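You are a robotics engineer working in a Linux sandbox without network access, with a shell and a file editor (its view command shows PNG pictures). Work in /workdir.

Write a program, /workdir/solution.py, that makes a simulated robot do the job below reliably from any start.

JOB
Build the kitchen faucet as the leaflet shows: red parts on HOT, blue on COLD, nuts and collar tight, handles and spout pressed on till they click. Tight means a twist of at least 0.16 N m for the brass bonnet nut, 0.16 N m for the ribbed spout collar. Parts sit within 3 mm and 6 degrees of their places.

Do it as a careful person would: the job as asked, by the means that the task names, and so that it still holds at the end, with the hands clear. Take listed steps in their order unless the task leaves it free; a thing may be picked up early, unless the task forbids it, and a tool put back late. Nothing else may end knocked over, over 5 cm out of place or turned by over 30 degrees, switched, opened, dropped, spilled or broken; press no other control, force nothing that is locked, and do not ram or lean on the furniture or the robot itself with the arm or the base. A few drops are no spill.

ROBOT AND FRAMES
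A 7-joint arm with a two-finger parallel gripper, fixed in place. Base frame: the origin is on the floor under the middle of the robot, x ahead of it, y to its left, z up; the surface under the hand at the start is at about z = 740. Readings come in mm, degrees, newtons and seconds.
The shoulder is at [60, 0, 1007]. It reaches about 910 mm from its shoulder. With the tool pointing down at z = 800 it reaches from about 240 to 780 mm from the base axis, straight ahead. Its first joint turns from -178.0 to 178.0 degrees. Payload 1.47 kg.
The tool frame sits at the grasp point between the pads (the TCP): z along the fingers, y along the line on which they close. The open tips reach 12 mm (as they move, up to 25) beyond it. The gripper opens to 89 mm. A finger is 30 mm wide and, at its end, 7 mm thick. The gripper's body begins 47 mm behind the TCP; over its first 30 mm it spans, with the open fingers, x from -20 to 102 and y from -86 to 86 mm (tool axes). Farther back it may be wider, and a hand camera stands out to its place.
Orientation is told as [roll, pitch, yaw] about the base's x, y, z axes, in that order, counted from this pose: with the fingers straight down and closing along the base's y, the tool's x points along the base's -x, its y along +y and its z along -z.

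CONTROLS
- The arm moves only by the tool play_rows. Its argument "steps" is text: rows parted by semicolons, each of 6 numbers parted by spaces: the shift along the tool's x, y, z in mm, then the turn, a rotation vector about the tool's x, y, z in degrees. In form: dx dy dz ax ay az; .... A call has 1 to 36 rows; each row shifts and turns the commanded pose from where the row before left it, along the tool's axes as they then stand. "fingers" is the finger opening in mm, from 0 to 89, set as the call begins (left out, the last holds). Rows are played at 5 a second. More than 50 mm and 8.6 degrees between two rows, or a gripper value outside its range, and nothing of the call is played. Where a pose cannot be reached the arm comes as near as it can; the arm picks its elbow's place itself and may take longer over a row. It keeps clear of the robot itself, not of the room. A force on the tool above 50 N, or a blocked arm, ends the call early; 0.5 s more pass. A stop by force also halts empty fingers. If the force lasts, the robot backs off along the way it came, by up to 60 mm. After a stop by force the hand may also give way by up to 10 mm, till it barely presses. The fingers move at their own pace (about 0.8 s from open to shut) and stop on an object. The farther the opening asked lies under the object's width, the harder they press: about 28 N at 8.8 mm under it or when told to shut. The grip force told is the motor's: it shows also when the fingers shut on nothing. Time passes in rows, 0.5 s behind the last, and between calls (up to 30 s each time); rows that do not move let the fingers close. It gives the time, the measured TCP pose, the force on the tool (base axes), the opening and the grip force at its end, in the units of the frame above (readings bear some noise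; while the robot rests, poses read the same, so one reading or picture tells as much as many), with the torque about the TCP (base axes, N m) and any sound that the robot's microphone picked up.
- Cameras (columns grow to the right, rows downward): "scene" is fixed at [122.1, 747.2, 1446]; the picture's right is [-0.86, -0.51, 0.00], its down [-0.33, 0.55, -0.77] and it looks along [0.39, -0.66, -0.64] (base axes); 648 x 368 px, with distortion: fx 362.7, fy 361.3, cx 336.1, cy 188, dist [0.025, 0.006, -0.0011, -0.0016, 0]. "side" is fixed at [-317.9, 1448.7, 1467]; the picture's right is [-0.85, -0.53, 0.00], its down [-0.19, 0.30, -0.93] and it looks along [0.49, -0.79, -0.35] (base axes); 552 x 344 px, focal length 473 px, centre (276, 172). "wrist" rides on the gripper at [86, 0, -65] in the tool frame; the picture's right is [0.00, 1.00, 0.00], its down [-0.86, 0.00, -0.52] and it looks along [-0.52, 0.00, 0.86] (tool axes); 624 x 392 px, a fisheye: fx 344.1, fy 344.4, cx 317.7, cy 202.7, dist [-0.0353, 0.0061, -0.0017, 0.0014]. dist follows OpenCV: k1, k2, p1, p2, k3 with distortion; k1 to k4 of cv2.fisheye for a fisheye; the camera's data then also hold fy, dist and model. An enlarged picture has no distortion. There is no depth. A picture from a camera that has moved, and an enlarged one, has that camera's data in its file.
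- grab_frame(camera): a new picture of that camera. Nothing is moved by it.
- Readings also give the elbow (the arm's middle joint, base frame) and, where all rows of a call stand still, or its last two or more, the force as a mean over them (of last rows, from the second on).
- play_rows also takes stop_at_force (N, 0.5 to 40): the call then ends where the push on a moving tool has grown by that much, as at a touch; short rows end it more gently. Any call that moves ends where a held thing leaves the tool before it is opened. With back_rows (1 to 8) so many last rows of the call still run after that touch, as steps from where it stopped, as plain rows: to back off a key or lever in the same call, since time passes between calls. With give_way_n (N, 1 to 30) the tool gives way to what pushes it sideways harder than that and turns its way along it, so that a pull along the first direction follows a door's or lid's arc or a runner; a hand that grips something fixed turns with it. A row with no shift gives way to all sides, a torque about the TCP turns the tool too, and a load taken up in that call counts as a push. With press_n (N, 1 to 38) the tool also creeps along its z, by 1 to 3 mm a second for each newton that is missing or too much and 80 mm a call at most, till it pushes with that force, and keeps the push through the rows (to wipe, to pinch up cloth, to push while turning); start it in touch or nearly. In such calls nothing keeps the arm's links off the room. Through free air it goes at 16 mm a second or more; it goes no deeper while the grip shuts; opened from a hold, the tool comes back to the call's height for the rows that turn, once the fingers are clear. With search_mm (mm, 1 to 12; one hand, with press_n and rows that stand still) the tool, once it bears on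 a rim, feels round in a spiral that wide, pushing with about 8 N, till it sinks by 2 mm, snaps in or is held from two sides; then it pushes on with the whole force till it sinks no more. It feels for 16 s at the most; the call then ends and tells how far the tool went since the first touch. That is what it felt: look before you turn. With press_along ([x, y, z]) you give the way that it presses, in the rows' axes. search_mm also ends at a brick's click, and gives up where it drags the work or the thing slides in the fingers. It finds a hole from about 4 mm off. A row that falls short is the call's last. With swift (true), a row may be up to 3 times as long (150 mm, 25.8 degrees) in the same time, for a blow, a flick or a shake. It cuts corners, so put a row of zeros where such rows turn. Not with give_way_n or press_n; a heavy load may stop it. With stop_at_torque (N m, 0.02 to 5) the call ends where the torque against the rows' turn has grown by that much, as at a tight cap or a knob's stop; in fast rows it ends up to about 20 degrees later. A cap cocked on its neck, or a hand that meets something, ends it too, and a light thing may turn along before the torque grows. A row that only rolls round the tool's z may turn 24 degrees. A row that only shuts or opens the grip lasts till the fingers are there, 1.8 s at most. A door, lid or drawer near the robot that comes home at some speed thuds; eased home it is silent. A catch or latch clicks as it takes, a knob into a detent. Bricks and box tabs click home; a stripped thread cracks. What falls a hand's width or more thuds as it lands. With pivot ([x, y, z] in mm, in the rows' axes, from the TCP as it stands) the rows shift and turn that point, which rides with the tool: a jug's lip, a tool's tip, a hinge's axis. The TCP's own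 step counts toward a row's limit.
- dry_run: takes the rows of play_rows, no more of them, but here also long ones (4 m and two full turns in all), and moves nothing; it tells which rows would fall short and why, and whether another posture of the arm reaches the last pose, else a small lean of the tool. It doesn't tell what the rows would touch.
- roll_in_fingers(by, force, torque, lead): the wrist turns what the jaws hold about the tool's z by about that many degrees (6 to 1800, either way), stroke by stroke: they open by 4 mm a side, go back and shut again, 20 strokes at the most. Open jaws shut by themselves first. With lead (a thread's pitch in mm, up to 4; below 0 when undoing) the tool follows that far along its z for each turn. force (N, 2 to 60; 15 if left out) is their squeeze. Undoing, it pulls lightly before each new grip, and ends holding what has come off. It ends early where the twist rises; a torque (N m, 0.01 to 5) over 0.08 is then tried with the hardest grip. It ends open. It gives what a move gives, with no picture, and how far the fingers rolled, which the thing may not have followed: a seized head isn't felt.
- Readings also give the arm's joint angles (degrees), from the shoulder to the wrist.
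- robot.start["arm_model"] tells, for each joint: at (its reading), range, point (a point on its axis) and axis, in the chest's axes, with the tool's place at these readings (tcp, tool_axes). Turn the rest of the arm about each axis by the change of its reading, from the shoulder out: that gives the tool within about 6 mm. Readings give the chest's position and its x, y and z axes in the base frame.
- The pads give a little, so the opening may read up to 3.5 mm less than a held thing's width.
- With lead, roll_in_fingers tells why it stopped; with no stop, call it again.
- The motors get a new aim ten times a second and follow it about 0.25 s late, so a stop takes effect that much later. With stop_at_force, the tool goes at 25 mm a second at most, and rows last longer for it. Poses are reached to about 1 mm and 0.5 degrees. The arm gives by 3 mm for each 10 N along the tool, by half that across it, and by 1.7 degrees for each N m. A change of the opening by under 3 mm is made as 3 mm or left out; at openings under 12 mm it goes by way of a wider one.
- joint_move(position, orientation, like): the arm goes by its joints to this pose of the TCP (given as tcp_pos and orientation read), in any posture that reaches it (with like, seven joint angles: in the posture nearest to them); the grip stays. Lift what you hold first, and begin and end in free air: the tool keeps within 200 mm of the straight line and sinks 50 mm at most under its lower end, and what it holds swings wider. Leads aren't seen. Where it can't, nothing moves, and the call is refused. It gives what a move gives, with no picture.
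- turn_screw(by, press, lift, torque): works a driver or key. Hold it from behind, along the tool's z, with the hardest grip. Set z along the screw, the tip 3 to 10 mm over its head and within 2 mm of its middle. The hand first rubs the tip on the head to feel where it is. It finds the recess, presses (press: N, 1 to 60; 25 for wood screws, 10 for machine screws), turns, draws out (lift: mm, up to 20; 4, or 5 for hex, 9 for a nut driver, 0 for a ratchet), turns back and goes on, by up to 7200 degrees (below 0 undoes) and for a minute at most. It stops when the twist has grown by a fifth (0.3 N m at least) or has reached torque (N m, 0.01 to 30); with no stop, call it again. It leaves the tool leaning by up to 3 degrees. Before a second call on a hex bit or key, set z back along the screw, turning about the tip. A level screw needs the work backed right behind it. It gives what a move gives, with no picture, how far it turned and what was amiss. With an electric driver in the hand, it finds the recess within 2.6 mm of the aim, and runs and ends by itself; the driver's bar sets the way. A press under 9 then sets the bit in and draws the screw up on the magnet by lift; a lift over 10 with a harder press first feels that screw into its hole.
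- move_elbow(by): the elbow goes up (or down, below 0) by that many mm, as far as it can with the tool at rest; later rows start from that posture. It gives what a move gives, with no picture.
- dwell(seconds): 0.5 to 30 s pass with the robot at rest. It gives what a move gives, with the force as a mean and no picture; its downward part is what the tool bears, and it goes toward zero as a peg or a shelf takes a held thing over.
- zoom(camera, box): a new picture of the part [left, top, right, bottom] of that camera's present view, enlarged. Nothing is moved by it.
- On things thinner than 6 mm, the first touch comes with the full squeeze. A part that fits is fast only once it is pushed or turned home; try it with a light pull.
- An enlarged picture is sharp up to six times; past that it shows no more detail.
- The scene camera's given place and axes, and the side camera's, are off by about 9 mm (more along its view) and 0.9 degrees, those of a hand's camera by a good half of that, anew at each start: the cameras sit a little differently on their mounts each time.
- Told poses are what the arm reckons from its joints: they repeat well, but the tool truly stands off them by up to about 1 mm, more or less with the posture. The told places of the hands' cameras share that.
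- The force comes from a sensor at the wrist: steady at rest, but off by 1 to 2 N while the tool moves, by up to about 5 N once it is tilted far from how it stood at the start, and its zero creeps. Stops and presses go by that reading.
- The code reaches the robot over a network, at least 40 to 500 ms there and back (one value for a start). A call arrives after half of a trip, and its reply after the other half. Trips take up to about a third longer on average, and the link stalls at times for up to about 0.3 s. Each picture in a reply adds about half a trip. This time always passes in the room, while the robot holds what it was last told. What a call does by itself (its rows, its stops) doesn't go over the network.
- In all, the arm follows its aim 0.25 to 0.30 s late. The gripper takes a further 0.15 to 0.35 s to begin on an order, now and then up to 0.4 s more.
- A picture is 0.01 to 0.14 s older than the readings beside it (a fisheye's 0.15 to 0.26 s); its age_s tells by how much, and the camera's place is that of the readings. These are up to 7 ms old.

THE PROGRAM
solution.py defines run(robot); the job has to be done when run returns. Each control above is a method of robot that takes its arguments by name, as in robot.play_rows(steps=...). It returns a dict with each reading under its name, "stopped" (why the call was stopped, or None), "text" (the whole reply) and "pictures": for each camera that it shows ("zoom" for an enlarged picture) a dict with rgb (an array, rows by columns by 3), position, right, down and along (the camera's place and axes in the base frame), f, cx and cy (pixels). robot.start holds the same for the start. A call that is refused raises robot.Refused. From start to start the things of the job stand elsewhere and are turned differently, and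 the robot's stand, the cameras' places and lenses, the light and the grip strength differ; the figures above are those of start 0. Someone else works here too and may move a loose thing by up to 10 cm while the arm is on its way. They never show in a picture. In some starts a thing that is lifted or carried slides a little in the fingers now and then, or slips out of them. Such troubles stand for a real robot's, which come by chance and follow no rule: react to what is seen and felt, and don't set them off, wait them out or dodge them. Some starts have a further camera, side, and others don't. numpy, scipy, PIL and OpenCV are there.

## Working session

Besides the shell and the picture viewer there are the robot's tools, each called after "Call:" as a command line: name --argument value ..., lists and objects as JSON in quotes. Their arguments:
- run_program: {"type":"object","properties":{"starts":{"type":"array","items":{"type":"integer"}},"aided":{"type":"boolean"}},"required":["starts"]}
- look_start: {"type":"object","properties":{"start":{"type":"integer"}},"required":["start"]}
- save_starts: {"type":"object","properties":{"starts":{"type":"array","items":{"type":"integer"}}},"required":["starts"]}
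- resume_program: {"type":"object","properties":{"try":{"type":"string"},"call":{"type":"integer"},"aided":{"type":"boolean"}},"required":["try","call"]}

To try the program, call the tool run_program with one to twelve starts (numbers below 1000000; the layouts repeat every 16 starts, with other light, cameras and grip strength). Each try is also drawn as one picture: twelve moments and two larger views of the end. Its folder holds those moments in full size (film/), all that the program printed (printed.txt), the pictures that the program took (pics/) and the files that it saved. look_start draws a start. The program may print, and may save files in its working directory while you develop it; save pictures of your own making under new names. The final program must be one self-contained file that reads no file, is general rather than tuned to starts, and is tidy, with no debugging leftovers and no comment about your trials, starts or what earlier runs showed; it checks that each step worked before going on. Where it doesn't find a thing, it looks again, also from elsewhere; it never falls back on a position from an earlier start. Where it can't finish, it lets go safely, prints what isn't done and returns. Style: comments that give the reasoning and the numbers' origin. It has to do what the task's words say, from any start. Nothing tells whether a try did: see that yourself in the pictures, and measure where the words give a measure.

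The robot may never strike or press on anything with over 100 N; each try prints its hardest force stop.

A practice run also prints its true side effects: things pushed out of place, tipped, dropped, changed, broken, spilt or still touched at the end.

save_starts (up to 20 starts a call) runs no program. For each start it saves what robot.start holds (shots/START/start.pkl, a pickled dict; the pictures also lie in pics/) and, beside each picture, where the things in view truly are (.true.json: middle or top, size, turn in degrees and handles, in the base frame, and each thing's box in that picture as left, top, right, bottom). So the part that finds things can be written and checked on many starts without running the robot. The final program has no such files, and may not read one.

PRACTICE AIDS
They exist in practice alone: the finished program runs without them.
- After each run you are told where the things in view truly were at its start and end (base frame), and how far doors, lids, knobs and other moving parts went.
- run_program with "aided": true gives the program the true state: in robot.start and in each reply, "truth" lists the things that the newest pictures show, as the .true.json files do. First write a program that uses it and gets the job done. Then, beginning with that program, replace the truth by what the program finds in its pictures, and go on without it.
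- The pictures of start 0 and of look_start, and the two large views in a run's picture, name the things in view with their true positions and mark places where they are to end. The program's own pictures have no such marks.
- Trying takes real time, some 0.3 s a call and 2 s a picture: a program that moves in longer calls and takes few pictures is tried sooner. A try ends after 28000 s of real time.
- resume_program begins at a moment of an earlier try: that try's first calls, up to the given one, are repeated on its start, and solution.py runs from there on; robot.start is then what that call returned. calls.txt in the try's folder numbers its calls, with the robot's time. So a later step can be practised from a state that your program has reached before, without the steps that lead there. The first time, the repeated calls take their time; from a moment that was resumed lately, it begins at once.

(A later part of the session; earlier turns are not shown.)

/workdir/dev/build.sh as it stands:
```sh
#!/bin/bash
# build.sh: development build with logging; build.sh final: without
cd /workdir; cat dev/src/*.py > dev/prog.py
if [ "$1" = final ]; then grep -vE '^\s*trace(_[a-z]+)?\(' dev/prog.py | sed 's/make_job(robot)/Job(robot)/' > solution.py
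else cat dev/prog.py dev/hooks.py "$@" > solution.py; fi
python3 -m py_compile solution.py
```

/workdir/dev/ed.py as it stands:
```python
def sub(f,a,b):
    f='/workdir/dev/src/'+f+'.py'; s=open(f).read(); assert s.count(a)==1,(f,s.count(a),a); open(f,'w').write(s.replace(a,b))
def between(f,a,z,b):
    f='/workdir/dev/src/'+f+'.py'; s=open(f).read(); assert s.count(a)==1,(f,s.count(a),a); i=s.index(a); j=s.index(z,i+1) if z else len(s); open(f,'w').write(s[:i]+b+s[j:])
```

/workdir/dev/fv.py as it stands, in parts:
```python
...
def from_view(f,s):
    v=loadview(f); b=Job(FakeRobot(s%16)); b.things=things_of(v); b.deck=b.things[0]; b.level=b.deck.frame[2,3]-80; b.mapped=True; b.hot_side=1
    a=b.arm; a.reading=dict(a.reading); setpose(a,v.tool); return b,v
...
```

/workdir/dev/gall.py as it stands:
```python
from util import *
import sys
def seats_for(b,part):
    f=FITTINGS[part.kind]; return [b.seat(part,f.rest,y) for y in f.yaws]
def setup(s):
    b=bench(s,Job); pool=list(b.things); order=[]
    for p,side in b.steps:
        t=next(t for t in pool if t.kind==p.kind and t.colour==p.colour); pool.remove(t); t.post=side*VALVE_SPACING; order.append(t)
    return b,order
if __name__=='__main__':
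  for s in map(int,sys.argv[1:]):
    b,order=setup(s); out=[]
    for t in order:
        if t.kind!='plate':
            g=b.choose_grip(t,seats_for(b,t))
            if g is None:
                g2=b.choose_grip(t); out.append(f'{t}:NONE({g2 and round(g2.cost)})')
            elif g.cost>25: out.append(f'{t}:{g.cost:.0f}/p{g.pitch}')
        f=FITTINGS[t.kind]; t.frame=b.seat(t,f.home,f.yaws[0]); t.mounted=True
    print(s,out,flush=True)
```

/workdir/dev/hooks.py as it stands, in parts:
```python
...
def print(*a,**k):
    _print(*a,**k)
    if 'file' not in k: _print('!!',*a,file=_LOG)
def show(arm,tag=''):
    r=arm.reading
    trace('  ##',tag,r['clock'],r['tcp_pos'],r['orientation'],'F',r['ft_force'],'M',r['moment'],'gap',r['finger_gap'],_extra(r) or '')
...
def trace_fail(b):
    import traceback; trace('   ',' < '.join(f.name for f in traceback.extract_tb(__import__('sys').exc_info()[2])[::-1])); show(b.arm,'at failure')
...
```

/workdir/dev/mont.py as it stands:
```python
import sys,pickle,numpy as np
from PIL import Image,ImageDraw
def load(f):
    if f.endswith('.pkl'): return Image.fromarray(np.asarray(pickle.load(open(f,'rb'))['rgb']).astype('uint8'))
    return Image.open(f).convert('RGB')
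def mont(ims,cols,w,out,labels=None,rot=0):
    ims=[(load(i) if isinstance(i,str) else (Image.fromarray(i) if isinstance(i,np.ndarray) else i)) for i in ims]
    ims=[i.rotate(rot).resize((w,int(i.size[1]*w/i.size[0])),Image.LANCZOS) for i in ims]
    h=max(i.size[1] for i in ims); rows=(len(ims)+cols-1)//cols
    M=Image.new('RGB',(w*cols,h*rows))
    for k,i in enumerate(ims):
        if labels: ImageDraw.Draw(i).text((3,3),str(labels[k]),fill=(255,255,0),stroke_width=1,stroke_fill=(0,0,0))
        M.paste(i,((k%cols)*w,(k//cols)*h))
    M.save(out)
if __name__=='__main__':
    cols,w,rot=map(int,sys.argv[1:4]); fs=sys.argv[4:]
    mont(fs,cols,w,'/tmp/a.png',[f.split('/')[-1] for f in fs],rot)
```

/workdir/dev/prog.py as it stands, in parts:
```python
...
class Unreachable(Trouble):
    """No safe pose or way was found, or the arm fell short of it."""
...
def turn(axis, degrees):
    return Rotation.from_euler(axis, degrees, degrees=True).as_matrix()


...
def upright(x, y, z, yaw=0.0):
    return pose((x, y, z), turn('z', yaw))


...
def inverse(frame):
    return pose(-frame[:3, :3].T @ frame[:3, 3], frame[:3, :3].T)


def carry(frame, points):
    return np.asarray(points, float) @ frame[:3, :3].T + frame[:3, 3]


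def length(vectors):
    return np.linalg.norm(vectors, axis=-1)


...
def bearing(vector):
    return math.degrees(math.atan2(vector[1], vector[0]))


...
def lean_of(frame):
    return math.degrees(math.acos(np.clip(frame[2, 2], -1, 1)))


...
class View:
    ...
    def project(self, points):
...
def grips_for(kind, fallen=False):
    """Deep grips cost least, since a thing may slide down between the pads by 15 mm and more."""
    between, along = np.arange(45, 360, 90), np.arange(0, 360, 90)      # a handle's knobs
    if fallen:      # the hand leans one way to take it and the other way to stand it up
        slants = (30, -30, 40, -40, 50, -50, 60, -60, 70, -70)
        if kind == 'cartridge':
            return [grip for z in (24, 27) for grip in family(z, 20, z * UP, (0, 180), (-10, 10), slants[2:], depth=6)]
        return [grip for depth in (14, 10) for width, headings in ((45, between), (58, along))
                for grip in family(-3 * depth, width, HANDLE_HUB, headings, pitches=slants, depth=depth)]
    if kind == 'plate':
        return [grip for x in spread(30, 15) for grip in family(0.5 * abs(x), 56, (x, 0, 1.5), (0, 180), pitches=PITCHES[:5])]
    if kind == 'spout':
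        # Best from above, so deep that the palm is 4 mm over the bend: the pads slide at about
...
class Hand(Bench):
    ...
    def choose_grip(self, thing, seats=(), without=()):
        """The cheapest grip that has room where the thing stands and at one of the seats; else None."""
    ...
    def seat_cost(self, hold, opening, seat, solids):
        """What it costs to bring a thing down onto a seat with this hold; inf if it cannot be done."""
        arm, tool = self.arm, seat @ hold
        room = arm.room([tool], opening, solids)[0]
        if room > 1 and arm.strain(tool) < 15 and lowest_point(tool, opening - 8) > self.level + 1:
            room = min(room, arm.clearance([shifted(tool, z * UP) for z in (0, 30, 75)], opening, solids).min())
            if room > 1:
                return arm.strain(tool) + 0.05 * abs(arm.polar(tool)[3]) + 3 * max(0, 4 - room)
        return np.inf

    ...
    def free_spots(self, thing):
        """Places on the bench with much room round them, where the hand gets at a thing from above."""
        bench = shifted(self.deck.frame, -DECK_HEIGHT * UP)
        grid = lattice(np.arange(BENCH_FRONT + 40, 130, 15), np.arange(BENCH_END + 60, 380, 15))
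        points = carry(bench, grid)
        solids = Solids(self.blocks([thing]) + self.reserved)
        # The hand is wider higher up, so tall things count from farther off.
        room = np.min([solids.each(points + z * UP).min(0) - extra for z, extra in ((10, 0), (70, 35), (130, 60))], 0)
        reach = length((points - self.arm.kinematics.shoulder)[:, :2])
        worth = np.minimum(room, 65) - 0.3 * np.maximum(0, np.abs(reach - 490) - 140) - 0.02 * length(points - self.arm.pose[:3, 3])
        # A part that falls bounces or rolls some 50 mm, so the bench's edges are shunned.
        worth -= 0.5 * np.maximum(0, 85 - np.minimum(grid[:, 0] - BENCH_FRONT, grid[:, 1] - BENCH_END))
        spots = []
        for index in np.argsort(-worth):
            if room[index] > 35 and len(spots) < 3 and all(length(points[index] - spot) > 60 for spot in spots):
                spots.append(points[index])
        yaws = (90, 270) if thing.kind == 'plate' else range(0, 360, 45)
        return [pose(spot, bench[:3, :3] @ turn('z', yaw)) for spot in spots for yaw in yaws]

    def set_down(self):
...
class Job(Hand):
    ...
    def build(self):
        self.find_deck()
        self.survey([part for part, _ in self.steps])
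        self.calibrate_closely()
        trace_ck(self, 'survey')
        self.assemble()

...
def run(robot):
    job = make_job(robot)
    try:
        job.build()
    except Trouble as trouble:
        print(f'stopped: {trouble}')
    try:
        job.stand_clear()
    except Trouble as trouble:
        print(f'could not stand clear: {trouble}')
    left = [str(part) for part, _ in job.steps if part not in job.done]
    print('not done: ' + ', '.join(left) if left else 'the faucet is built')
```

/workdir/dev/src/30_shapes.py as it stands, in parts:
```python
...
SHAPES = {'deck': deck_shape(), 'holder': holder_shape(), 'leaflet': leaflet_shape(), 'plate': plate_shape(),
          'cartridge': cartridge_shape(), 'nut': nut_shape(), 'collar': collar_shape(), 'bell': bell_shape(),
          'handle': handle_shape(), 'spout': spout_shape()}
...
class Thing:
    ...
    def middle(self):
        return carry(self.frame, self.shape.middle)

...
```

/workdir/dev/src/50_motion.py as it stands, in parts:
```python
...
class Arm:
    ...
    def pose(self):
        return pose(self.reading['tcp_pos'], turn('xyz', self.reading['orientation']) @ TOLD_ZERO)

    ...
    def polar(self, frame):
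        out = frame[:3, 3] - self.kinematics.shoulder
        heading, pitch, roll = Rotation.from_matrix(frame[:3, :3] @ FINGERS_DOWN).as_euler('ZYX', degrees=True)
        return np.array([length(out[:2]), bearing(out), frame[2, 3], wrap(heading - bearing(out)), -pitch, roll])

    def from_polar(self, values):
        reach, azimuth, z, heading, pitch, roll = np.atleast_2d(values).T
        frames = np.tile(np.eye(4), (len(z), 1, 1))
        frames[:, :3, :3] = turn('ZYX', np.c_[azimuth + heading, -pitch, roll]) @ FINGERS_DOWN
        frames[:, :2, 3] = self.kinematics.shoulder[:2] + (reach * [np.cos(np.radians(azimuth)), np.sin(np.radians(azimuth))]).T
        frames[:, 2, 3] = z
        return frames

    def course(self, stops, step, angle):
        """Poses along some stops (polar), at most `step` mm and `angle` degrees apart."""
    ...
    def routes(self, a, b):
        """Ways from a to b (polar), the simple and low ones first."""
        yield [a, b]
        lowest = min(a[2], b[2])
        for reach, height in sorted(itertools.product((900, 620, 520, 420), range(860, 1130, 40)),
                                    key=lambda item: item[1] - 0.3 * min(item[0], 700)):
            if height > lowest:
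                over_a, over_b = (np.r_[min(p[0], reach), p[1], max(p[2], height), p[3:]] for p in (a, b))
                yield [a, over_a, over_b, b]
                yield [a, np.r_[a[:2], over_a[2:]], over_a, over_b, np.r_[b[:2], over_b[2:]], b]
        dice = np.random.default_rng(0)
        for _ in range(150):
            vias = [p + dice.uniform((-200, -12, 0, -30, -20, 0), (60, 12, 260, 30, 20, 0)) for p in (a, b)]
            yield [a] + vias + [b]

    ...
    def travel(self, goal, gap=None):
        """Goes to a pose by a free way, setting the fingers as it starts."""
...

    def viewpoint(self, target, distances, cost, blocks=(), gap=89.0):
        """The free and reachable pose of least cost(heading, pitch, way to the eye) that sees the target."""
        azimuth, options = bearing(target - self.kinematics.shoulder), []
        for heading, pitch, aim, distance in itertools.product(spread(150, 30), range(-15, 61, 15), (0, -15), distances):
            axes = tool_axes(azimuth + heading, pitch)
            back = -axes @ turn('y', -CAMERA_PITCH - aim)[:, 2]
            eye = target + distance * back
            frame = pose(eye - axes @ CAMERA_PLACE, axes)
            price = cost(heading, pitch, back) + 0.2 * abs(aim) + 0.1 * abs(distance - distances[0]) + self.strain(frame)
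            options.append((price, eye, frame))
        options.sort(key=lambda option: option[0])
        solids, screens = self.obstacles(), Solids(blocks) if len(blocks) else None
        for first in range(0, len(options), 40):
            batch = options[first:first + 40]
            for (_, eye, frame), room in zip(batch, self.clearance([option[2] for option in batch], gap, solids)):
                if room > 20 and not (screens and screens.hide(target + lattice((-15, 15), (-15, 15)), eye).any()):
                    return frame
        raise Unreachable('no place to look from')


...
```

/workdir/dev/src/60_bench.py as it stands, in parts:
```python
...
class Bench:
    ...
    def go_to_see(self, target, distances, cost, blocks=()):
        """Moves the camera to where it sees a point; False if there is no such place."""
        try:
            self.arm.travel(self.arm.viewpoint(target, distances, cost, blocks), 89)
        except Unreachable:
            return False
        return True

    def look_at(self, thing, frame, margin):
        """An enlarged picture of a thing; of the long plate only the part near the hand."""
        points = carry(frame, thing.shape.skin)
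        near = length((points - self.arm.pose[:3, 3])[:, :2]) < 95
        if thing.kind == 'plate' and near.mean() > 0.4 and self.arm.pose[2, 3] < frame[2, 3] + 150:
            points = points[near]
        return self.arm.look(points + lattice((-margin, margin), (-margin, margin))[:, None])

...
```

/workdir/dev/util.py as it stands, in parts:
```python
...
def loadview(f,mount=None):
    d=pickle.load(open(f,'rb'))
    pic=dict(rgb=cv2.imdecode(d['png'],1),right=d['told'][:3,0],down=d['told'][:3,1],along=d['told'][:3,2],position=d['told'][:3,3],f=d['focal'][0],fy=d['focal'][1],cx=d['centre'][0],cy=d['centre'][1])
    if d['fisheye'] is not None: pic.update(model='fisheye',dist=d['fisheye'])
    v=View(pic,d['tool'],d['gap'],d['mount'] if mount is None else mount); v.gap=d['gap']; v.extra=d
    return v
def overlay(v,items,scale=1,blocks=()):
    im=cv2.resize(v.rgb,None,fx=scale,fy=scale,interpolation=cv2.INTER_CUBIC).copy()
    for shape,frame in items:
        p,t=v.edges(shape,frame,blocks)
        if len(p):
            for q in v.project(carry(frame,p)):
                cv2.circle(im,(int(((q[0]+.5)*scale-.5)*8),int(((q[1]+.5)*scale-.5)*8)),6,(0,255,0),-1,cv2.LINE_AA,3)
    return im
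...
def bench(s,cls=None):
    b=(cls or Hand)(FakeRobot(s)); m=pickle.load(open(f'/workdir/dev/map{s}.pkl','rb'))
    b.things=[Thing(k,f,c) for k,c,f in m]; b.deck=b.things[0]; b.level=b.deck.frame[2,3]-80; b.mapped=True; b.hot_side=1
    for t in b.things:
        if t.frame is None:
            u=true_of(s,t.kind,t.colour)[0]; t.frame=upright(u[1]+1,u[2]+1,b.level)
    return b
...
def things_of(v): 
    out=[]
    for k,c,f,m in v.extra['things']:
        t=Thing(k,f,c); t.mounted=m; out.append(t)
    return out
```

```bash
cd /workdir/dev && cp x.py y.py && cat > x.py <<'EOF'
from ed import *
sub('50_motion',"""                yield [a, np.r_[a[:2], over_a[2:]], over_a, over_b, np.r_[b[:2], over_b[2:]], b]
""","""                yield [a, np.r_[a[:2], over_a[2:]], over_a, over_b, np.r_[b[:2], over_b[2:]], b]
                if max(abs(a[4]), abs(b[4])) > 25:      # a hand that leans far is set upright for the turn
                    yield [a, over_a, np.r_[over_a[:4], 0, 0], np.r_[over_b[:4], 0, 0], over_b, b]
""")
between('50_motion',"    def viewpoint(","        azimuth, options",'''    def viewpoints(self, target, distances, cost, blocks=(), gap=89.0):
        """The free and reachable poses that see the target, by rising cost(heading, pitch, way to the eye)."""
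''')
sub('50_motion',"""                    return frame
        raise Unreachable('no place to look from')
""","""                    yield frame
""")
between('60_bench',"        try:\n            self.arm.travel(self.arm.viewpoint","    def look_at",'''        for frame in itertools.islice(self.arm.viewpoints(target, distances, cost, blocks), 3):
            with contextlib.suppress(Unreachable):
                self.arm.travel(frame, 89)
                return True
        return False

''')
EOF
python3 x.py && cd .. && dev/build.sh && cd dev && sed -i 's/a.viewpoint(\(.*\)seen_from(way))/next(a.viewpoints(\1seen_from(way)))/' y.py && python3 y.py | grep -v '^\[' | head -12; cat > x.py <<'EOF'
from fv import *
import glob
for d,name in (('035_start41','red handle'),('035_start28','red cartridge')):
    for f in sorted(glob.glob(f'../runs/{d}/view*.pkl')):
        e=pickle.load(open(f,'rb'))
        T=[Thing(k,fr,c) for k,c,fr,m in e['things']]
        if any(str(t)==name and t.frame is not None and t.fallen for t in T) and all(t.frame is not None for t in T): break
    b,v=from_view(f,int(d.split('start')[1])); t=[t for t in b.things if str(t)==name][0]
    print(f,t.middle,'axis',t.frame[:3,2],b.arm.polar(t.frame)[:2],carry(inverse(b.deck.frame),t.middle))
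    g=b.choose_grip(t); print('any',g and (g.pitch,g.width)); g=b.choose_grip(t,b.free_spots(t)); print('seat',g and (g.pitch,g.width))
    print([ (str(o),round(length((o.middle-t.middle)[:2]))) for o in b.things if o is not t and length(o.middle-t.middle)<170])
EOF
python3 x.py
```

```text
   [373.93 -25.89 956.64 -64.74  30.     0.  ] [[-10.82 -22.18   0.   145.13 -35.96  56.95  99.83]]
   4
   [344.19 -49.91 911.91  79.28  60.    -0.  ] [[ -82.79   -2.87    0.    143.23   54.55   79.84 -143.13]]
   6
   [373.93 -25.89 956.64 -64.74  30.     0.  ] [[-10.82 -22.18   0.   145.13 -35.96  56.95  99.83]]
   2
   [344.19 -49.91 911.91  79.28  60.    -0.  ] [[ -82.79   -2.87    0.    143.23   54.55   79.84 -143.13]]
   6
   [373.93 -25.89 956.64 -64.74  30.     0.  ] [[-10.82 -22.18   0.   145.13 -35.96  56.95  99.83]]
   2
   [344.19 -49.91 911.91  79.28  60.    -0.  ] [[ -82.79   -2.87    0.    143.23   54.55   79.84 -143.13]]
   6
../runs/035_start41/view059.pkl [310.17 212.06 758.87] axis [-0.61 -0.61  0.5 ] [341.91  40.51] [-210.91 -129.23  -61.52]
any (-60, 45)
seat None
[('plate', 168)]
../runs/035_start28/view043.pkl [611.32 316.16 750.18] axis [-0.59 -0.81  0.  ] [663.82  30.92] [  75.71 -269.09  -69.9 ]
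any None
seat None
[('holder', 130), ('spout', 47), ('blue handle', 112)]<sys>:0: UserWarning: Gimbal lock detected. Setting third angle to zero since it is not possible to uniquely determine all angles.
```

```bash
cd /workdir/dev && cp x.py y.py && cat > x.py <<'EOF'
from ed import *
sub('80_hand',"""        return [pose(spot, bench[:3, :3] @ turn('z', yaw)) for spot in spots for yaw in yaws]
""","""        seats = [pose(spot, bench[:3, :3] @ turn('z', yaw)) for spot in spots for yaw in yaws]
        if thing.fallen:        # it may have to be laid across the line of reach before it can be stood up
            lying = inverse(upright(*thing.middle[:2], self.level, bearing(thing.frame[:3, 2]))) @ thing.frame
            seats += [upright(*spot, bearing(spot - self.arm.kinematics.shoulder) + side) @ lying
                      for spot in spots for side in (90, -90)]
        return seats
""")
sub('80_hand',"+ 3 * max(0, 4 - room)\n","+ 3 * max(0, 4 - room) + 3 * lean_of(seat)\n")
sub('70_grips',"slants = (30, -30, 40, -40, 50, -50, 60, -60, 70, -70)","slants = (30, -30, 40, -40, 50, -50, 60, -60, 70, -70, 89, -89)")
sub('90_job',"""    try:
        job.build()
    except Trouble as trouble:""","""    try:
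        job.build()
    except Trouble as trouble:
        trace_fail(job)""")
EOF
python3 x.py && cd .. && dev/build.sh && cd dev && python3 y.py 2>&1 | grep -v Gimbal; python3 gall.py 0 3 6 7 14
```

```text
../runs/035_start41/view059.pkl [310.17 212.06 758.87] axis [-0.61 -0.61  0.5 ] [341.91  40.51] [-210.91 -129.23  -61.52]
any (-60, 45)
seat (-60, 45)
[('plate', 168)]
../runs/035_start28/view043.pkl [611.32 316.16 750.18] axis [-0.59 -0.81  0.  ] [663.82  30.92] [  75.71 -269.09  -69.9 ]
any None
seat None
[('holder', 130), ('spout', 47), ('blue handle', 112)]
0 ['red handle:100/p0']
3 ['nut:96/p40', 'blue handle:30/p0']
6 ['nut:30/p30', 'collar:62/p10']
7 ['blue handle:65/p-20']
14 ['blue handle:50/p20']
```

Call:
run_program --starts '[64,67,70,76,77,78,65,69,72,73]' --aided true

```text
start 64: the program ran to its end; ended at 1309 s after 778 calls; force stops 0; side effects: none; picture: runs/036_start64/film.png
truly, at the start (base frame, mm): chrome deck plate middle [433.0, 167.0, 746.0], turned -82.0 degrees; red valve cartridge middle [355.0, 69.0, 771.0], turned -26.0 degrees; chrome bell cover middle [376.0, 374.0, 758.0], turned -144.0 degrees; blue valve cartridge middle [613.0, -22.0, 771.0], turned 2.0 degrees; chrome bell cover middle [564.0, 414.0, 758.0], turned -172.0 degrees; brass bonnet nut middle [372.0, 450.0, 747.0], turned -173.0 degrees; brass bonnet nut middle [479.0, 376.0, 747.0], turned 36.0 degrees; red cross handle middle [457.0, -76.0, 756.0], turned -117.0 degrees; blue cross handle middle [418.0, -211.0, 756.0], turned 146.0 degrees; ribbed spout collar middle [609.0, 314.0, 755.0], turned -47.0 degrees; gooseneck spout middle [560.0, -172.0, 847.0], turned 0.0 degrees
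truly, at the end (base frame, mm): chrome deck plate middle [529.0, 110.0, 826.0], turned -90.0 degrees; red valve cartridge middle [530.0, 211.0, 859.0], turned -25.0 degrees; chrome bell cover middle [530.0, 211.0, 850.0], turned -174.0 degrees; blue valve cartridge middle [530.0, 9.0, 859.0], turned 3.0 degrees; chrome bell cover middle [530.0, 9.0, 850.0], turned 157.0 degrees; brass bonnet nut middle [530.0, 8.0, 852.0], turned 49.0 degrees; brass bonnet nut middle [530.0, 211.0, 852.0], turned 0.0 degrees; red cross handle middle [530.0, 211.0, 887.0], turned 0.0 degrees; blue cross handle middle [530.0, 8.0, 887.0], turned 180.0 degrees; ribbed spout collar middle [530.0, 110.0, 848.0], turned -74.0 degrees; gooseneck spout middle [476.0, 111.0, 936.0], turned -91.0 degrees
the faucet is built

start 67: the program ran to its end; ended at 1330 s after 854 calls; force stops 0; side effects: none; picture: runs/036_start67/film.png
truly, at the start (base frame, mm): chrome deck plate middle [410.0, -289.0, 746.0], turned -127.0 degrees; red valve cartridge middle [460.0, -668.0, 771.0], turned -45.0 degrees; chrome bell cover middle [689.0, -88.0, 758.0], turned -1.0 degrees; blue valve cartridge middle [368.0, -452.0, 771.0], turned -87.0 degrees; chrome bell cover middle [568.0, -191.0, 758.0], turned 34.0 degrees; brass bonnet nut middle [881.0, -274.0, 747.0], turned 130.0 degrees; brass bonnet nut middle [771.0, -159.0, 747.0], turned 147.0 degrees; red cross handle middle [204.0, -472.0, 756.0], turned -13.0 degrees; blue cross handle middle [297.0, -529.0, 756.0], turned -118.0 degrees; ribbed spout collar middle [716.0, -288.0, 755.0], turned 2.0 degrees; gooseneck spout middle [345.0, -588.0, 847.0], turned -45.0 degrees
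truly, at the end (base frame, mm): chrome deck plate middle [524.0, -368.0, 826.0], turned -135.0 degrees; red valve cartridge middle [595.0, -296.0, 859.0], turned 15.0 degrees; chrome bell cover middle [596.0, -296.0, 850.0], turned -31.0 degrees; blue valve cartridge middle [451.0, -439.0, 859.0], turned 3.0 degrees; chrome bell cover middle [451.0, -439.0, 850.0], turned 5.0 degrees; brass bonnet nut middle [451.0, -440.0, 852.0], turned 157.0 degrees; brass bonnet nut middle [595.0, -296.0, 852.0], turned 135.0 degrees; red cross handle middle [595.0, -296.0, 887.0], turned 45.0 degrees; blue cross handle middle [451.0, -440.0, 887.0], turned -45.0 degrees; ribbed spout collar middle [523.0, -368.0, 848.0], turned -29.0 degrees; gooseneck spout middle [485.0, -329.0, 936.0], turned -135.0 degrees
bell: the bell is not where it was; trying again
the faucet is built

start 70: the program ran to its end; ended at 1225 s after 784 calls; force stops 0; side effects: none; picture: runs/036_start70/film.png
truly, at the start (base frame, mm): chrome deck plate middle [293.0, 425.0, 746.0], turned -18.0 degrees; red valve cartridge middle [410.0, 243.0, 771.0], turned 175.0 degrees; chrome bell cover middle [37.0, 588.0, 758.0], turned -64.0 degrees; blue valve cartridge middle [536.0, 473.0, 771.0], turned 70.0 degrees; chrome bell cover middle [194.0, 637.0, 758.0], turned -102.0 degrees; brass bonnet nut middle [135.0, 561.0, 747.0], turned 178.0 degrees; brass bonnet nut middle [184.0, 796.0, 747.0], turned -156.0 degrees; red cross handle middle [564.0, 239.0, 756.0], turned 175.0 degrees; blue cross handle middle [650.0, 414.0, 756.0], turned 108.0 degrees; ribbed spout collar middle [357.0, 650.0, 755.0], turned -82.0 degrees; gooseneck spout middle [624.0, 310.0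, 847.0], turned 45.0 degrees
truly, at the end (base frame, mm): chrome deck plate middle [404.0, 487.0, 826.0], turned 135.0 degrees; red valve cartridge middle [331.0, 560.0, 859.0], turned -155.0 degrees; chrome bell cover middle [475.0, 416.0, 850.0], turned -97.0 degrees; chrome bell cover middle [331.0, 560.0, 850.0], turned -131.0 degrees; brass bonnet nut middle [475.0, 416.0, 852.0], turned 79.0 degrees; brass bonnet nut middle [331.0, 560.0, 853.0], turned -104.0 degrees; red cross handle middle [331.0, 560.0, 887.0], turned -43.0 degrees; blue cross handle middle [475.0, 416.0, 887.0], turned 135.0 degrees; ribbed spout collar middle [403.0, 488.0, 848.0], turned -86.0 degrees; gooseneck spout middle [365.0, 450.0, 936.0], turned -45.0 degrees
the faucet is built

start 76: the program ran to its end; ended at 1253 s after 832 calls; force stops 0; side effects: none; picture: runs/036_start76/film.png
truly, at the start (base frame, mm): chrome deck plate middle [315.0, 346.0, 746.0], turned 139.0 degrees; red valve cartridge middle [657.0, 455.0, 771.0], turned -115.0 degrees; chrome bell cover middle [111.0, 565.0, 758.0], turned -169.0 degrees; blue valve cartridge middle [385.0, 191.0, 771.0], turned -179.0 degrees; chrome bell cover middle [216.0, 743.0, 758.0], turned 107.0 degrees; brass bonnet nut middle [163.0, 472.0, 747.0], turned 128.0 degrees; brass bonnet nut middle [174.0, 632.0, 747.0], turned -139.0 degrees; red cross handle middle [449.0, 162.0, 756.0], turned -60.0 degrees; blue cross handle middle [541.0, 228.0, 756.0], turned -52.0 degrees; ribbed spout collar middle [54.0, 617.0, 755.0], turned -81.0 degrees; gooseneck spout middle [588.0, 275.0, 847.0], turned 45.0 degrees
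truly, at the end (base frame, mm): chrome deck plate middle [368.0, 454.0, 826.0], turned 135.0 degrees; red valve cartridge middle [296.0, 524.0, 859.0], turned -85.0 degrees; chrome bell cover middle [295.0, 524.0, 850.0], turned 161.0 degrees; blue valve cartridge middle [440.0, 380.0, 859.0], turned -155.0 degrees; chrome bell cover middle [439.0, 381.0, 850.0], turned 77.0 degrees; brass bonnet nut middle [439.0, 381.0, 852.0], turned 11.0 degrees; brass bonnet nut middle [296.0, 524.0, 852.0], turned -155.0 degrees; red cross handle middle [296.0, 524.0, 887.0], turned 46.0 degrees; blue cross handle middle [439.0, 381.0, 887.0], turned 45.0 degrees; ribbed spout collar middle [368.0, 453.0, 848.0], turned -111.0 degrees; gooseneck spout middle [329.0, 415.0, 936.0], turned -46.0 degrees
blue cartridge: the blue cartridge slid in the fingers; trying again
the faucet is built

start 77: the program ran to its end; ended at 1526 s after 1228 calls; force stops 0; side effects: none; picture: runs/036_start77/film.png
truly, at the start (base frame, mm): chrome deck plate middle [509.0, 40.0, 746.0], turned -117.0 degrees; red valve cartridge middle [426.0, -117.0, 771.0], turned 117.0 degrees; chrome bell cover middle [702.0, 442.0, 758.0], turned 143.0 degrees; blue valve cartridge middle [722.0, -166.0, 771.0], turned 69.0 degrees; chrome bell cover middle [470.0, 265.0, 758.0], turned -42.0 degrees; brass bonnet nut middle [554.0, 388.0, 747.0], turned -31.0 degrees; brass bonnet nut middle [544.0, 212.0, 747.0], turned 85.0 degrees; red cross handle middle [486.0, -235.0, 756.0], turned -90.0 degrees; blue cross handle middle [591.0, -227.0, 756.0], turned 28.0 degrees; ribbed spout collar middle [620.0, 306.0, 755.0], turned 57.0 degrees; gooseneck spout middle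 [660.0, -222.0, 847.0], turned 0.0 degrees
truly, at the end (base frame, mm): chrome deck plate middle [630.0, 59.0, 826.0], turned -90.0 degrees; red valve cartridge middle [630.0, 161.0, 859.0], turned 148.0 degrees; chrome bell cover middle [630.0, 161.0, 850.0], turned 114.0 degrees; blue valve cartridge middle [630.0, -41.0, 859.0], turned 9.0 degrees; chrome bell cover middle [630.0, -42.0, 850.0], turned -71.0 degrees; brass bonnet nut middle [630.0, -42.0, 853.0], turned -89.0 degrees; brass bonnet nut middle [630.0, 161.0, 852.0], turned 116.0 degrees; red cross handle middle [630.0, 161.0, 887.0], turned 0.0 degrees; blue cross handle middle [630.0, -42.0, 887.0], turned 90.0 degrees; ribbed spout collar middle [630.0, 60.0, 848.0], turned 29.0 degrees; gooseneck spout middle [576.0, 60.0, 936.0], turned -90.0 degrees
bell: the bell is not where it was; trying again
red handle: it does not go on; trying again
red handle: it does not go on; trying again
the faucet is built

start 78: the program ran to its end; ended at 1474 s after 920 calls; force stops 0; side effects: none; picture: runs/036_start78/film.png
truly, at the start (base frame, mm): chrome deck plate middle [448.0, 312.0, 746.0], turned 133.0 degrees; red valve cartridge middle [687.0, 141.0, 771.0], turned -4.0 degrees; chrome bell cover middle [233.0, 471.0, 758.0], turned 168.0 degrees; blue valve cartridge middle [449.0, 216.0, 771.0], turned 174.0 degrees; chrome bell cover middle [163.0, 539.0, 758.0], turned 119.0 degrees; brass bonnet nut middle [298.0, 339.0, 747.0], turned 167.0 degrees; brass bonnet nut middle [276.0, 641.0, 747.0], turned 132.0 degrees; red cross handle middle [565.0, 121.0, 756.0], turned -78.0 degrees; blue cross handle middle [786.0, 347.0, 756.0], turned 21.0 degrees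; ribbed spout collar middle [309.0, 501.0, 755.0], turned -68.0 degrees; gooseneck spout middle [694.0, 239.0, 847.0], turned 45.0 degrees
truly, at the end (base frame, mm): chrome deck plate middle [474.0, 418.0, 826.0], turned -45.0 degrees; red valve cartridge middle [402.0, 489.0, 859.0], turned 26.0 degrees; chrome bell cover middle [546.0, 346.0, 850.0], turned 138.0 degrees; blue valve cartridge middle [545.0, 345.0, 859.0], turned 175.0 degrees; chrome bell cover middle [402.0, 489.0, 850.0], turned 89.0 degrees; brass bonnet nut middle [402.0, 489.0, 852.0], turned 142.0 degrees; brass bonnet nut middle [546.0, 345.0, 852.0], turned 54.0 degrees; red cross handle middle [402.0, 489.0, 887.0], turned -134.0 degrees; blue cross handle middle [546.0, 345.0, 887.0], turned 45.0 degrees; ribbed spout collar middle [474.0, 417.0, 848.0], turned -153.0 degrees; gooseneck spout middle [435.0, 379.0, 936.0], turned -46.0 degrees
red handle: the red handle slid in the fingers; trying again
the faucet is built

start 65: the program ran to its end; ended at 1521 s after 854 calls; force stops 0; side effects: none; picture: runs/036_start65/film.png
truly, at the start (base frame, mm): chrome deck plate middle [307.0, 155.0, 746.0], turned -95.0 degrees; red valve cartridge middle [563.0, 53.0, 771.0], turned -147.0 degrees; chrome bell cover middle [347.0, 407.0, 758.0], turned -123.0 degrees; blue valve cartridge middle [353.0, -57.0, 771.0], turned -41.0 degrees; chrome bell cover middle [579.0, 471.0, 758.0], turned -77.0 degrees; brass bonnet nut middle [273.0, 456.0, 747.0], turned 19.0 degrees; brass bonnet nut middle [584.0, 334.0, 747.0], turned 41.0 degrees; red cross handle middle [357.0, -187.0, 756.0], turned -145.0 degrees; blue cross handle middle [452.0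, -189.0, 756.0], turned 180.0 degrees; ribbed spout collar middle [511.0, 405.0, 755.0], turned -100.0 degrees; gooseneck spout middle [510.0, -172.0, 847.0], turned 0.0 degrees
truly, at the end (base frame, mm): chrome deck plate middle [480.0, 110.0, 826.0], turned -90.0 degrees; chrome bell cover middle [480.0, 8.0, 850.0], turned 178.0 degrees; blue valve cartridge middle [480.0, 9.0, 859.0], turned -39.0 degrees; chrome bell cover middle [480.0, 211.0, 850.0], turned -77.0 degrees; brass bonnet nut middle [480.0, 8.0, 852.0], turned -141.0 degrees; brass bonnet nut middle [480.0, 211.0, 853.0], turned 61.0 degrees; red cross handle middle [480.0, 211.0, 887.0], turned 0.0 degrees; blue cross handle middle [480.0, 8.0, 887.0], turned -90.0 degrees; ribbed spout collar middle [480.0, 110.0, 848.0], turned -129.0 degrees; gooseneck spout middle [426.0, 111.0, 936.0], turned -91.0 degrees; faucet leaflet middle [737.0, 53.0, 873.0], turned -83.0 degrees
blue handle: the blue handle is not where it was; trying again
the faucet is built

start 69: the program ran to its end; ended at 1085 s after 750 calls; force stops 0; side effects: none; picture: runs/036_start69/film.png
truly, at the start (base frame, mm): chrome deck plate middle [215.0, 293.0, 746.0], turned 133.0 degrees; red valve cartridge middle [409.0, 233.0, 771.0], turned 27.0 degrees; chrome bell cover middle [270.0, 669.0, 758.0], turned -164.0 degrees; blue valve cartridge middle [277.0, 361.0, 771.0], turned 104.0 degrees; chrome bell cover middle [167.0, 479.0, 758.0], turned -39.0 degrees; brass bonnet nut middle [62.0, 492.0, 747.0], turned 146.0 degrees; brass bonnet nut middle [104.0, 429.0, 747.0], turned -41.0 degrees; red cross handle middle [446.0, 38.0, 756.0], turned -21.0 degrees; blue cross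 handle middle [588.0, 104.0, 756.0], turned 122.0 degrees; ribbed spout collar middle [111.0, 528.0, 755.0], turned 127.0 degrees; gooseneck spout middle [624.0, 169.0, 847.0], turned 45.0 degrees
truly, at the end (base frame, mm): chrome deck plate middle [403.0, 347.0, 826.0], turned 135.0 degrees; red valve cartridge middle [331.0, 419.0, 859.0], turned 26.0 degrees; chrome bell cover middle [330.0, 419.0, 850.0], turned 164.0 degrees; blue valve cartridge middle [475.0, 275.0, 859.0], turned -78.0 degrees; chrome bell cover middle [474.0, 275.0, 850.0], turned -99.0 degrees; brass bonnet nut middle [475.0, 275.0, 852.0], turned 16.0 degrees; brass bonnet nut middle [331.0, 418.0, 853.0], turned -105.0 degrees; red cross handle middle [446.0, 38.0, 756.0], turned -21.0 degrees; blue cross handle middle [588.0, 104.0, 756.0], turned 122.0 degrees; ribbed spout collar middle [403.0, 347.0, 848.0], turned 97.0 degrees; gooseneck spout middle [329.0, 468.0, 822.0], turned 100.0 degrees
spout: the fingers stopped at 5.2 mm, which is not the spout; trying again
spout: the fingers stopped at 6.7 mm, which is not the spout; trying again
spout: the fingers stopped at 5.5 mm, which is not the spout; trying again
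spout: the fingers stopped at 4.9 mm, which is not the spout; trying again
spout: the fingers stopped at 6.1 mm, which is not the spout; trying again
spout: the fingers stopped at 6.1 mm, which is not the spout; trying again
spout: the fingers stopped at 6.4 mm, which is not the spout; trying again
stopped: the fingers stopped at 6.4 mm, which is not the spout
not done: spout, red handle, blue handle

start 72: the program ran to its end; ended at 1252 s after 857 calls; force stops 0; side effects: none; picture: runs/036_start72/film.png
truly, at the start (base frame, mm): chrome deck plate middle [277.0, 360.0, 746.0], turned -46.0 degrees; red valve cartridge middle [521.0, 227.0, 771.0], turned -147.0 degrees; chrome bell cover middle [246.0, 505.0, 758.0], turned 150.0 degrees; blue valve cartridge middle [472.0, 240.0, 771.0], turned -60.0 degrees; chrome bell cover middle [228.0, 641.0, 758.0], turned -149.0 degrees; brass bonnet nut middle [128.0, 466.0, 747.0], turned 119.0 degrees; brass bonnet nut middle [419.0, 664.0, 747.0], turned -32.0 degrees; red cross handle middle [520.0, 29.0, 756.0], turned -147.0 degrees; blue cross handle middle [608.0, 155.0, 756.0], turned 99.0 degrees; ribbed spout collar middle [357.0, 610.0, 755.0], turned 24.0 degrees; gooseneck spout middle [659.0, 204.0, 847.0], turned 45.0 degrees
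truly, at the end (base frame, mm): chrome deck plate middle [439.0, 382.0, 826.0], turned -45.0 degrees; red valve cartridge middle [366.0, 454.0, 859.0], turned -57.0 degrees; chrome bell cover middle [366.0, 454.0, 850.0], turned 121.0 degrees; blue valve cartridge middle [510.0, 310.0, 859.0], turned -60.0 degrees; chrome bell cover middle [510.0, 310.0, 850.0], turned -179.0 degrees; brass bonnet nut middle [510.0, 310.0, 852.0], turned 13.0 degrees; brass bonnet nut middle [366.0, 454.0, 853.0], turned -38.0 degrees; red cross handle middle [366.0, 454.0, 887.0], turned -45.0 degrees; blue cross handle middle [510.0, 310.0, 887.0], turned 135.0 degrees; ribbed spout collar middle [438.0, 382.0, 848.0], turned -4.0 degrees; gooseneck spout middle [400.0, 344.0, 936.0], turned -45.0 degrees
bell: the bell is not where it was; trying again
the faucet is built

start 73: the program ran to its end; ended at 1276 s after 817 calls; force stops 0; side effects: none; picture: runs/036_start73/film.png
truly, at the start (base frame, mm): chrome deck plate middle [283.0, 378.0, 746.0], turned -35.0 degrees; red valve cartridge middle [331.0, 217.0, 771.0], turned -160.0 degrees; chrome bell cover middle [200.0, 617.0, 758.0], turned 134.0 degrees; blue valve cartridge middle [452.0, 107.0, 771.0], turned -156.0 degrees; chrome bell cover middle [151.0, 691.0, 758.0], turned -1.0 degrees; brass bonnet nut middle [143.0, 582.0, 747.0], turned -38.0 degrees; red cross handle middle [497.0, 160.0, 756.0], turned -81.0 degrees; blue cross handle middle [644.0, 330.0, 756.0], turned 6.0 degrees; ribbed spout collar middle [315.0, 632.0, 755.0], turned -108.0 degrees; gooseneck spout middle [588.0, 274.0, 847.0], turned 45.0 degrees
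truly, at the end (base frame, mm): chrome deck plate middle [368.0, 452.0, 826.0], turned -45.0 degrees; red valve cartridge middle [296.0, 524.0, 859.0], turned -131.0 degrees; chrome bell cover middle [296.0, 524.0, 850.0], turned 105.0 degrees; blue valve cartridge middle [439.0, 380.0, 859.0], turned -125.0 degrees; chrome bell cover middle [440.0, 381.0, 850.0], turned -31.0 degrees; brass bonnet nut middle [296.0, 524.0, 852.0], turned -15.0 degrees; red cross handle middle [296.0, 524.0, 887.0], turned -45.0 degrees; blue cross handle middle [440.0, 381.0, 887.0], turned 44.0 degrees; ribbed spout collar middle [368.0, 453.0, 848.0], turned -108.0 degrees; gooseneck spout middle [329.0, 413.0, 936.0], turned -44.0 degrees
nut: the nut is not where it was; trying again
the faucet is built
```

```bash
cd /workdir; awk '/CK step8/{f=1} f' runs/036_start69/log.txt | cut -c1-230 | head -n 60
```

```text
CK step8 call 627 t 910.3 real 1890
grip spout 7.1 (0, 18, 42, 0)
grip spout 7.1 (0, 18, 42, 0)
close spout 80 2.31 [-1.52  0.17  5.59] 1.4
grip spout 7.1 (0, 18, 42, 0)
close spout 82 2.27 [-0.01  0.18 -0.  ] 0.3
  in hand spout 83 2.08 [0.64 0.53] [1.85 0.26 5.44] [ 0.   -2.04 -0.  ]
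  in hand spout 84 0.97 [0.21 0.18] [ 0.74 -0.13  1.94] [-0.   -0.24  0.  ]
      p [ 0.1 -0.1 22.2] [-0.1  0.1  0.4] 0.1
      p [-1.2 -0.8 22.1] [0.6 0.8 4.8] 0.4
      p [-0.9 -0.8 22.1] [0.1 0.7 5.7] 0.2
foot spout 0 22.1
  in hand spout 85 1.2 [0.19 0.22] [ 0.25 -0.2  21.81] [ -0.   -27.14   0.  ]
      p [-0.6  0.3  5.3] [-0.1 -0.2  0.1] 0.0
      p [-1.3 -0.3  2.9] [-0.1 -0.4 -0.3] 0.0
foot spout 1 2.9
  ## play_rows 986.9 [383.8, 327.7, 1086.5] [-0.1, 29.3, -134.8] F [-0.4, 0.4, 0.6] M [-0.08, -0.02, -0.01] gap 41.5 ['heard: thud']
inspect spout 86 0.22 [0.  0.  9.2] 180.0
    grasp < set_square < finish < fit_part
  ## at failure 999.9 [398.3, 344.4, 1064.1] [0.1, -0.3, -134.7] F [-0.3, 0.9, 0.4] M [-0.13, -0.05, 0.0] gap 42.3 
!! spout: the fingers stopped at 5.2 mm, which is not the spout; trying again
inspect spout 87 -0.13 [0.  0.  9.2] 180.0
    grasp < set_square < finish < fit_part
  ## at failure 1011.3 [398.9, 343.9, 1063.1] [0.2, -0.1, -134.7] F [-0.4, 0.6, 0.4] M [-0.08, -0.06, 0.01] gap 41.5 
!! spout: the fingers stopped at 6.7 mm, which is not the spout; trying again
inspect spout 88 -0.09 [0.  0.  9.2] 180.0
    grasp < set_square < finish < fit_part
  ## at failure 1023.1 [399.7, 344.0, 1064.5] [-0.1, 0.4, -135.2] F [-0.3, 0.5, 0.1] M [-0.08, -0.05, -0.01] gap 41.5 
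!! spout: the fingers stopped at 5.5 mm, which is not the spout; trying again
inspect spout 89 0.04 [0.  0.  9.2] 180.0
    grasp < set_square < finish < fit_part
  ## at failure 1035.5 [399.8, 344.4, 1064.1] [-0.1, 0.3, -135.2] F [-0.3, 0.8, 0.6] M [-0.11, -0.05, 0.0] gap 42.0 
!! spout: the fingers stopped at 4.9 mm, which is not the spout; trying again
inspect spout 90 -0.04 [0.  0.  9.2] 180.0
    grasp < set_square < finish < fit_part
  ## at failure 1047.0 [399.0, 343.8, 1063.1] [-0.1, 0.2, -134.7] F [-0.3, 0.8, 0.3] M [-0.1, -0.05, 0.0] gap 42.0 
!! spout: the fingers stopped at 6.1 mm, which is not the spout; trying again
inspect spout 91 -0.05 [0.  0.  9.2] 180.0
    grasp < set_square < finish < fit_part
  ## at failure 1059.0 [399.3, 344.7, 1063.3] [-0.1, 0.2, -134.8] F [-0.1, 0.6, 0.1] M [-0.07, -0.02, 0.0] gap 42.0 
!! spout: the fingers stopped at 6.1 mm, which is not the spout; trying again
inspect spout 92 -0.11 [0.  0.  9.2] 180.0
    grasp < set_square < finish < fit_part
  ## at failure 1070.5 [399.5, 344.8, 1063.6] [-0.1, 0.2, -134.8] F [0.2, 0.8, 0.1] M [-0.11, 0.02, 0.0] gap 42.3 
!! spout: the fingers stopped at 6.4 mm, which is not the spout; trying again
inspect spout 93 -0.07 [0.  0.  9.2] 180.0
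    grasp < set_square < finish < fit_part
  ## at failure 1082.9 [399.6, 343.8, 1063.3] [0.1, -0.2, -135.2] F [0.4, 0.8, 0.2] M [-0.11, 0.05, 0.0] gap 41.5 
    grasp < set_square < finish < fit_part < assemble < build < run
  ## at failure 1082.9 [399.6, 343.8, 1063.3] [0.1, -0.2, -135.2] F [0.4, 0.8, 0.2] M [-0.11, 0.05, 0.0] gap 41.5 
!! stopped: the fingers stopped at 6.4 mm, which is not the spout
!! not done: spout, red handle, blue handle
```

```bash
cd /workdir && awk '/CK step9/{f=1} f' runs/036_start77/log.txt | grep -v '^      [pq]' | grep -v '##' | cut -c1-150 | head -n 64
```

```text
CK step9 call 706 t 990.5 real 1897
grip red handle 1.9 (0, 45, 59, 0)
grip red handle 1.9 (0, 45, 59, 0)
   rests [0.6  0.14 0.13]
close red handle 91 2.24 [-0.33  0.02  0.  ] 0.0
   rests [0.57 0.19 0.14]
close red handle 92 2.18 [ 0.19 -0.36  0.  ] 0.1
  in hand red handle 93 2.24 [0.75 0.65] [-0.03 -0.01  0.06] [0.   0.36 0.  ]
  in hand red handle 94 1.42 [0.28 0.3 ] [0.47 0.18 0.77] [-0.    7.24  0.  ]
  in hand red handle 95 1.44 [0.35 0.31] [-0.28  0.05  0.06] [ 0.   -0.29 -0.  ]
foot red handle 0 70.0
  in hand red handle 96 1.24 [0.31 0.27] [-0.   -0.09 -0.05] [ 0.    0.07 -0.  ]
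foot red handle 1 60.6
foot red handle 2 70.1
  in hand red handle 97 1.25 [0.31 0.27] [ 0.06 -0.03 -0.  ] [-0.    0.27 -0.  ]
foot red handle 3 70.3
foot red handle 4 60.9
  in hand red handle 98 1.26 [0.31 0.27] [-0.02  0.06 -0.07] [-0.    0.26 -0.  ]
foot red handle 5 61.3
foot red handle 6 70.4
  in hand red handle 99 1.3 [0.31 0.27] [-0.07 -0.08  0.02] [-0.    0.02 -0.  ]
foot red handle 7 70.3
foot red handle 8 61.3
  in hand red handle 100 1.24 [0.3  0.26] [-0.1   0.08 -0.03] [-0.    0.04 -0.  ]
foot red handle 9 61.4
foot red handle 10 70.8
  in hand red handle 101 1.29 [0.31 0.27] [-0.22 -0.06  0.07] [ 0.   -0.55  0.  ]
foot red handle 11 61.3
foot red handle 12 70.2
    mount < fit_part
!! red handle: it does not go on; trying again
  in hand red handle 102 1.46 [0.35 0.3 ] [ 0.46 -0.09 -0.11] [-0.    0.82  0.  ]
foot red handle 0 61.6
  in hand red handle 103 1.36 [0.34 0.29] [0.01 0.09 0.02] [-0.    0.02 -0.  ]
foot red handle 1 61.4
foot red handle 2 70.4
  in hand red handle 104 1.32 [0.31 0.27] [-0.41  0.06  0.13] [ 0.   -0.41 -0.  ]
foot red handle 3 61.3
foot red handle 4 70.0
  in hand red handle 105 1.23 [0.29 0.26] [ 0.21  0.02 -0.09] [0.   0.53 0.  ]
foot red handle 5 61.1
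foot red handle 6 70.4
  in hand red handle 106 1.28 [0.31 0.27] [ 0.33 -0.11 -0.16] [-0.    0.46 -0.  ]
foot red handle 7 70.7
foot red handle 8 61.8
  in hand red handle 107 1.28 [0.33 0.2 ] [-0.14  0.06  0.11] [-0.    0.08  0.  ]
foot red handle 9 61.4
foot red handle 10 70.6
  in hand red handle 108 1.31 [0.3  0.26] [ 0.17 -0.07 -0.16] [-0.    0.23 -0.  ]
foot red handle 11 61.8
foot red handle 12 70.4
    mount < fit_part
!! red handle: it does not go on; trying again
  in hand red handle 109 1.53 [0.35 0.31] [-0.08  0.04  0.  ] [0.   0.61 0.  ]
grip red handle 1.8 (0, 45, 59, 0)
grip red handle 1.8 (0, 45, 59, 0)
   rests [0.56 0.1  0.2 ]
close red handle 110 2.07 [-4.23 -2.17  0.  ] 3.9
grip red handle 1.9 (0, 45, 59, 0)
   rests [0.56 0.1  0.19]
close red handle 111 2.14 [ 0.16 -0.02  0.  ] 0.0
   rests [0.52 0.17 0.13]
close red handle 112 1.87 [-0.23  0.01  0.  ] 0.1
  in hand red handle 113 2.2 [0.74 0.64] [ 0.09 -0.02  0.09] [ 0.    0.05 -0.  ]
```

```bash
cd /workdir/dev && cat > show.py <<'EOF'
# show.py RUN n n n ... : views with the load (or nearest thing of KIND=env) overlaid
from util import *
import sys
run=sys.argv[1]; ims=[]; W=int(os.environ.get('W',400)); K=os.environ.get('KIND')
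for n in sys.argv[2:]:
    v=loadview(f'../runs/{run}/view{int(n):03d}.pkl'); L=v.extra['load']
    if L: it=[(SHAPES[L[0]],v.tool@L[2])]
    else:
        T=[t for t in things_of(v) if t.frame is not None and (K is None or t.kind==K)]
        t=min(T,key=lambda t:length(v.project(t.middle)-v.size/2)); it=[(t.shape,t.frame)]
    im=overlay(v,it); s=W/max(im.shape[:2]); im=cv2.resize(im,None,fx=s,fy=s,interpolation=cv2.INTER_AREA)
    o=np.zeros((W,W,3),np.uint8); o[:im.shape[0],:im.shape[1]]=im[:W,:W]; cv2.putText(o,n,(4,16),0,.5,(255,255,0)); ims.append(o)
C=int(os.environ.get('C',4))
while len(ims)%C and len(ims)>C: ims.append(ims[0]*0)
cv2.imwrite('/tmp/a.png',np.vstack([np.hstack(ims[i:i+C]) for i in range(0,len(ims),C)])[...,::-1])
EOF
W=480 C=4 KIND=spout python3 show.py 036_start69 82 83 84 85; cp /tmp/a.png /tmp/b.png; W=400 python3 show.py 036_start77 93 94 95 109
```

```text
(no output)
```

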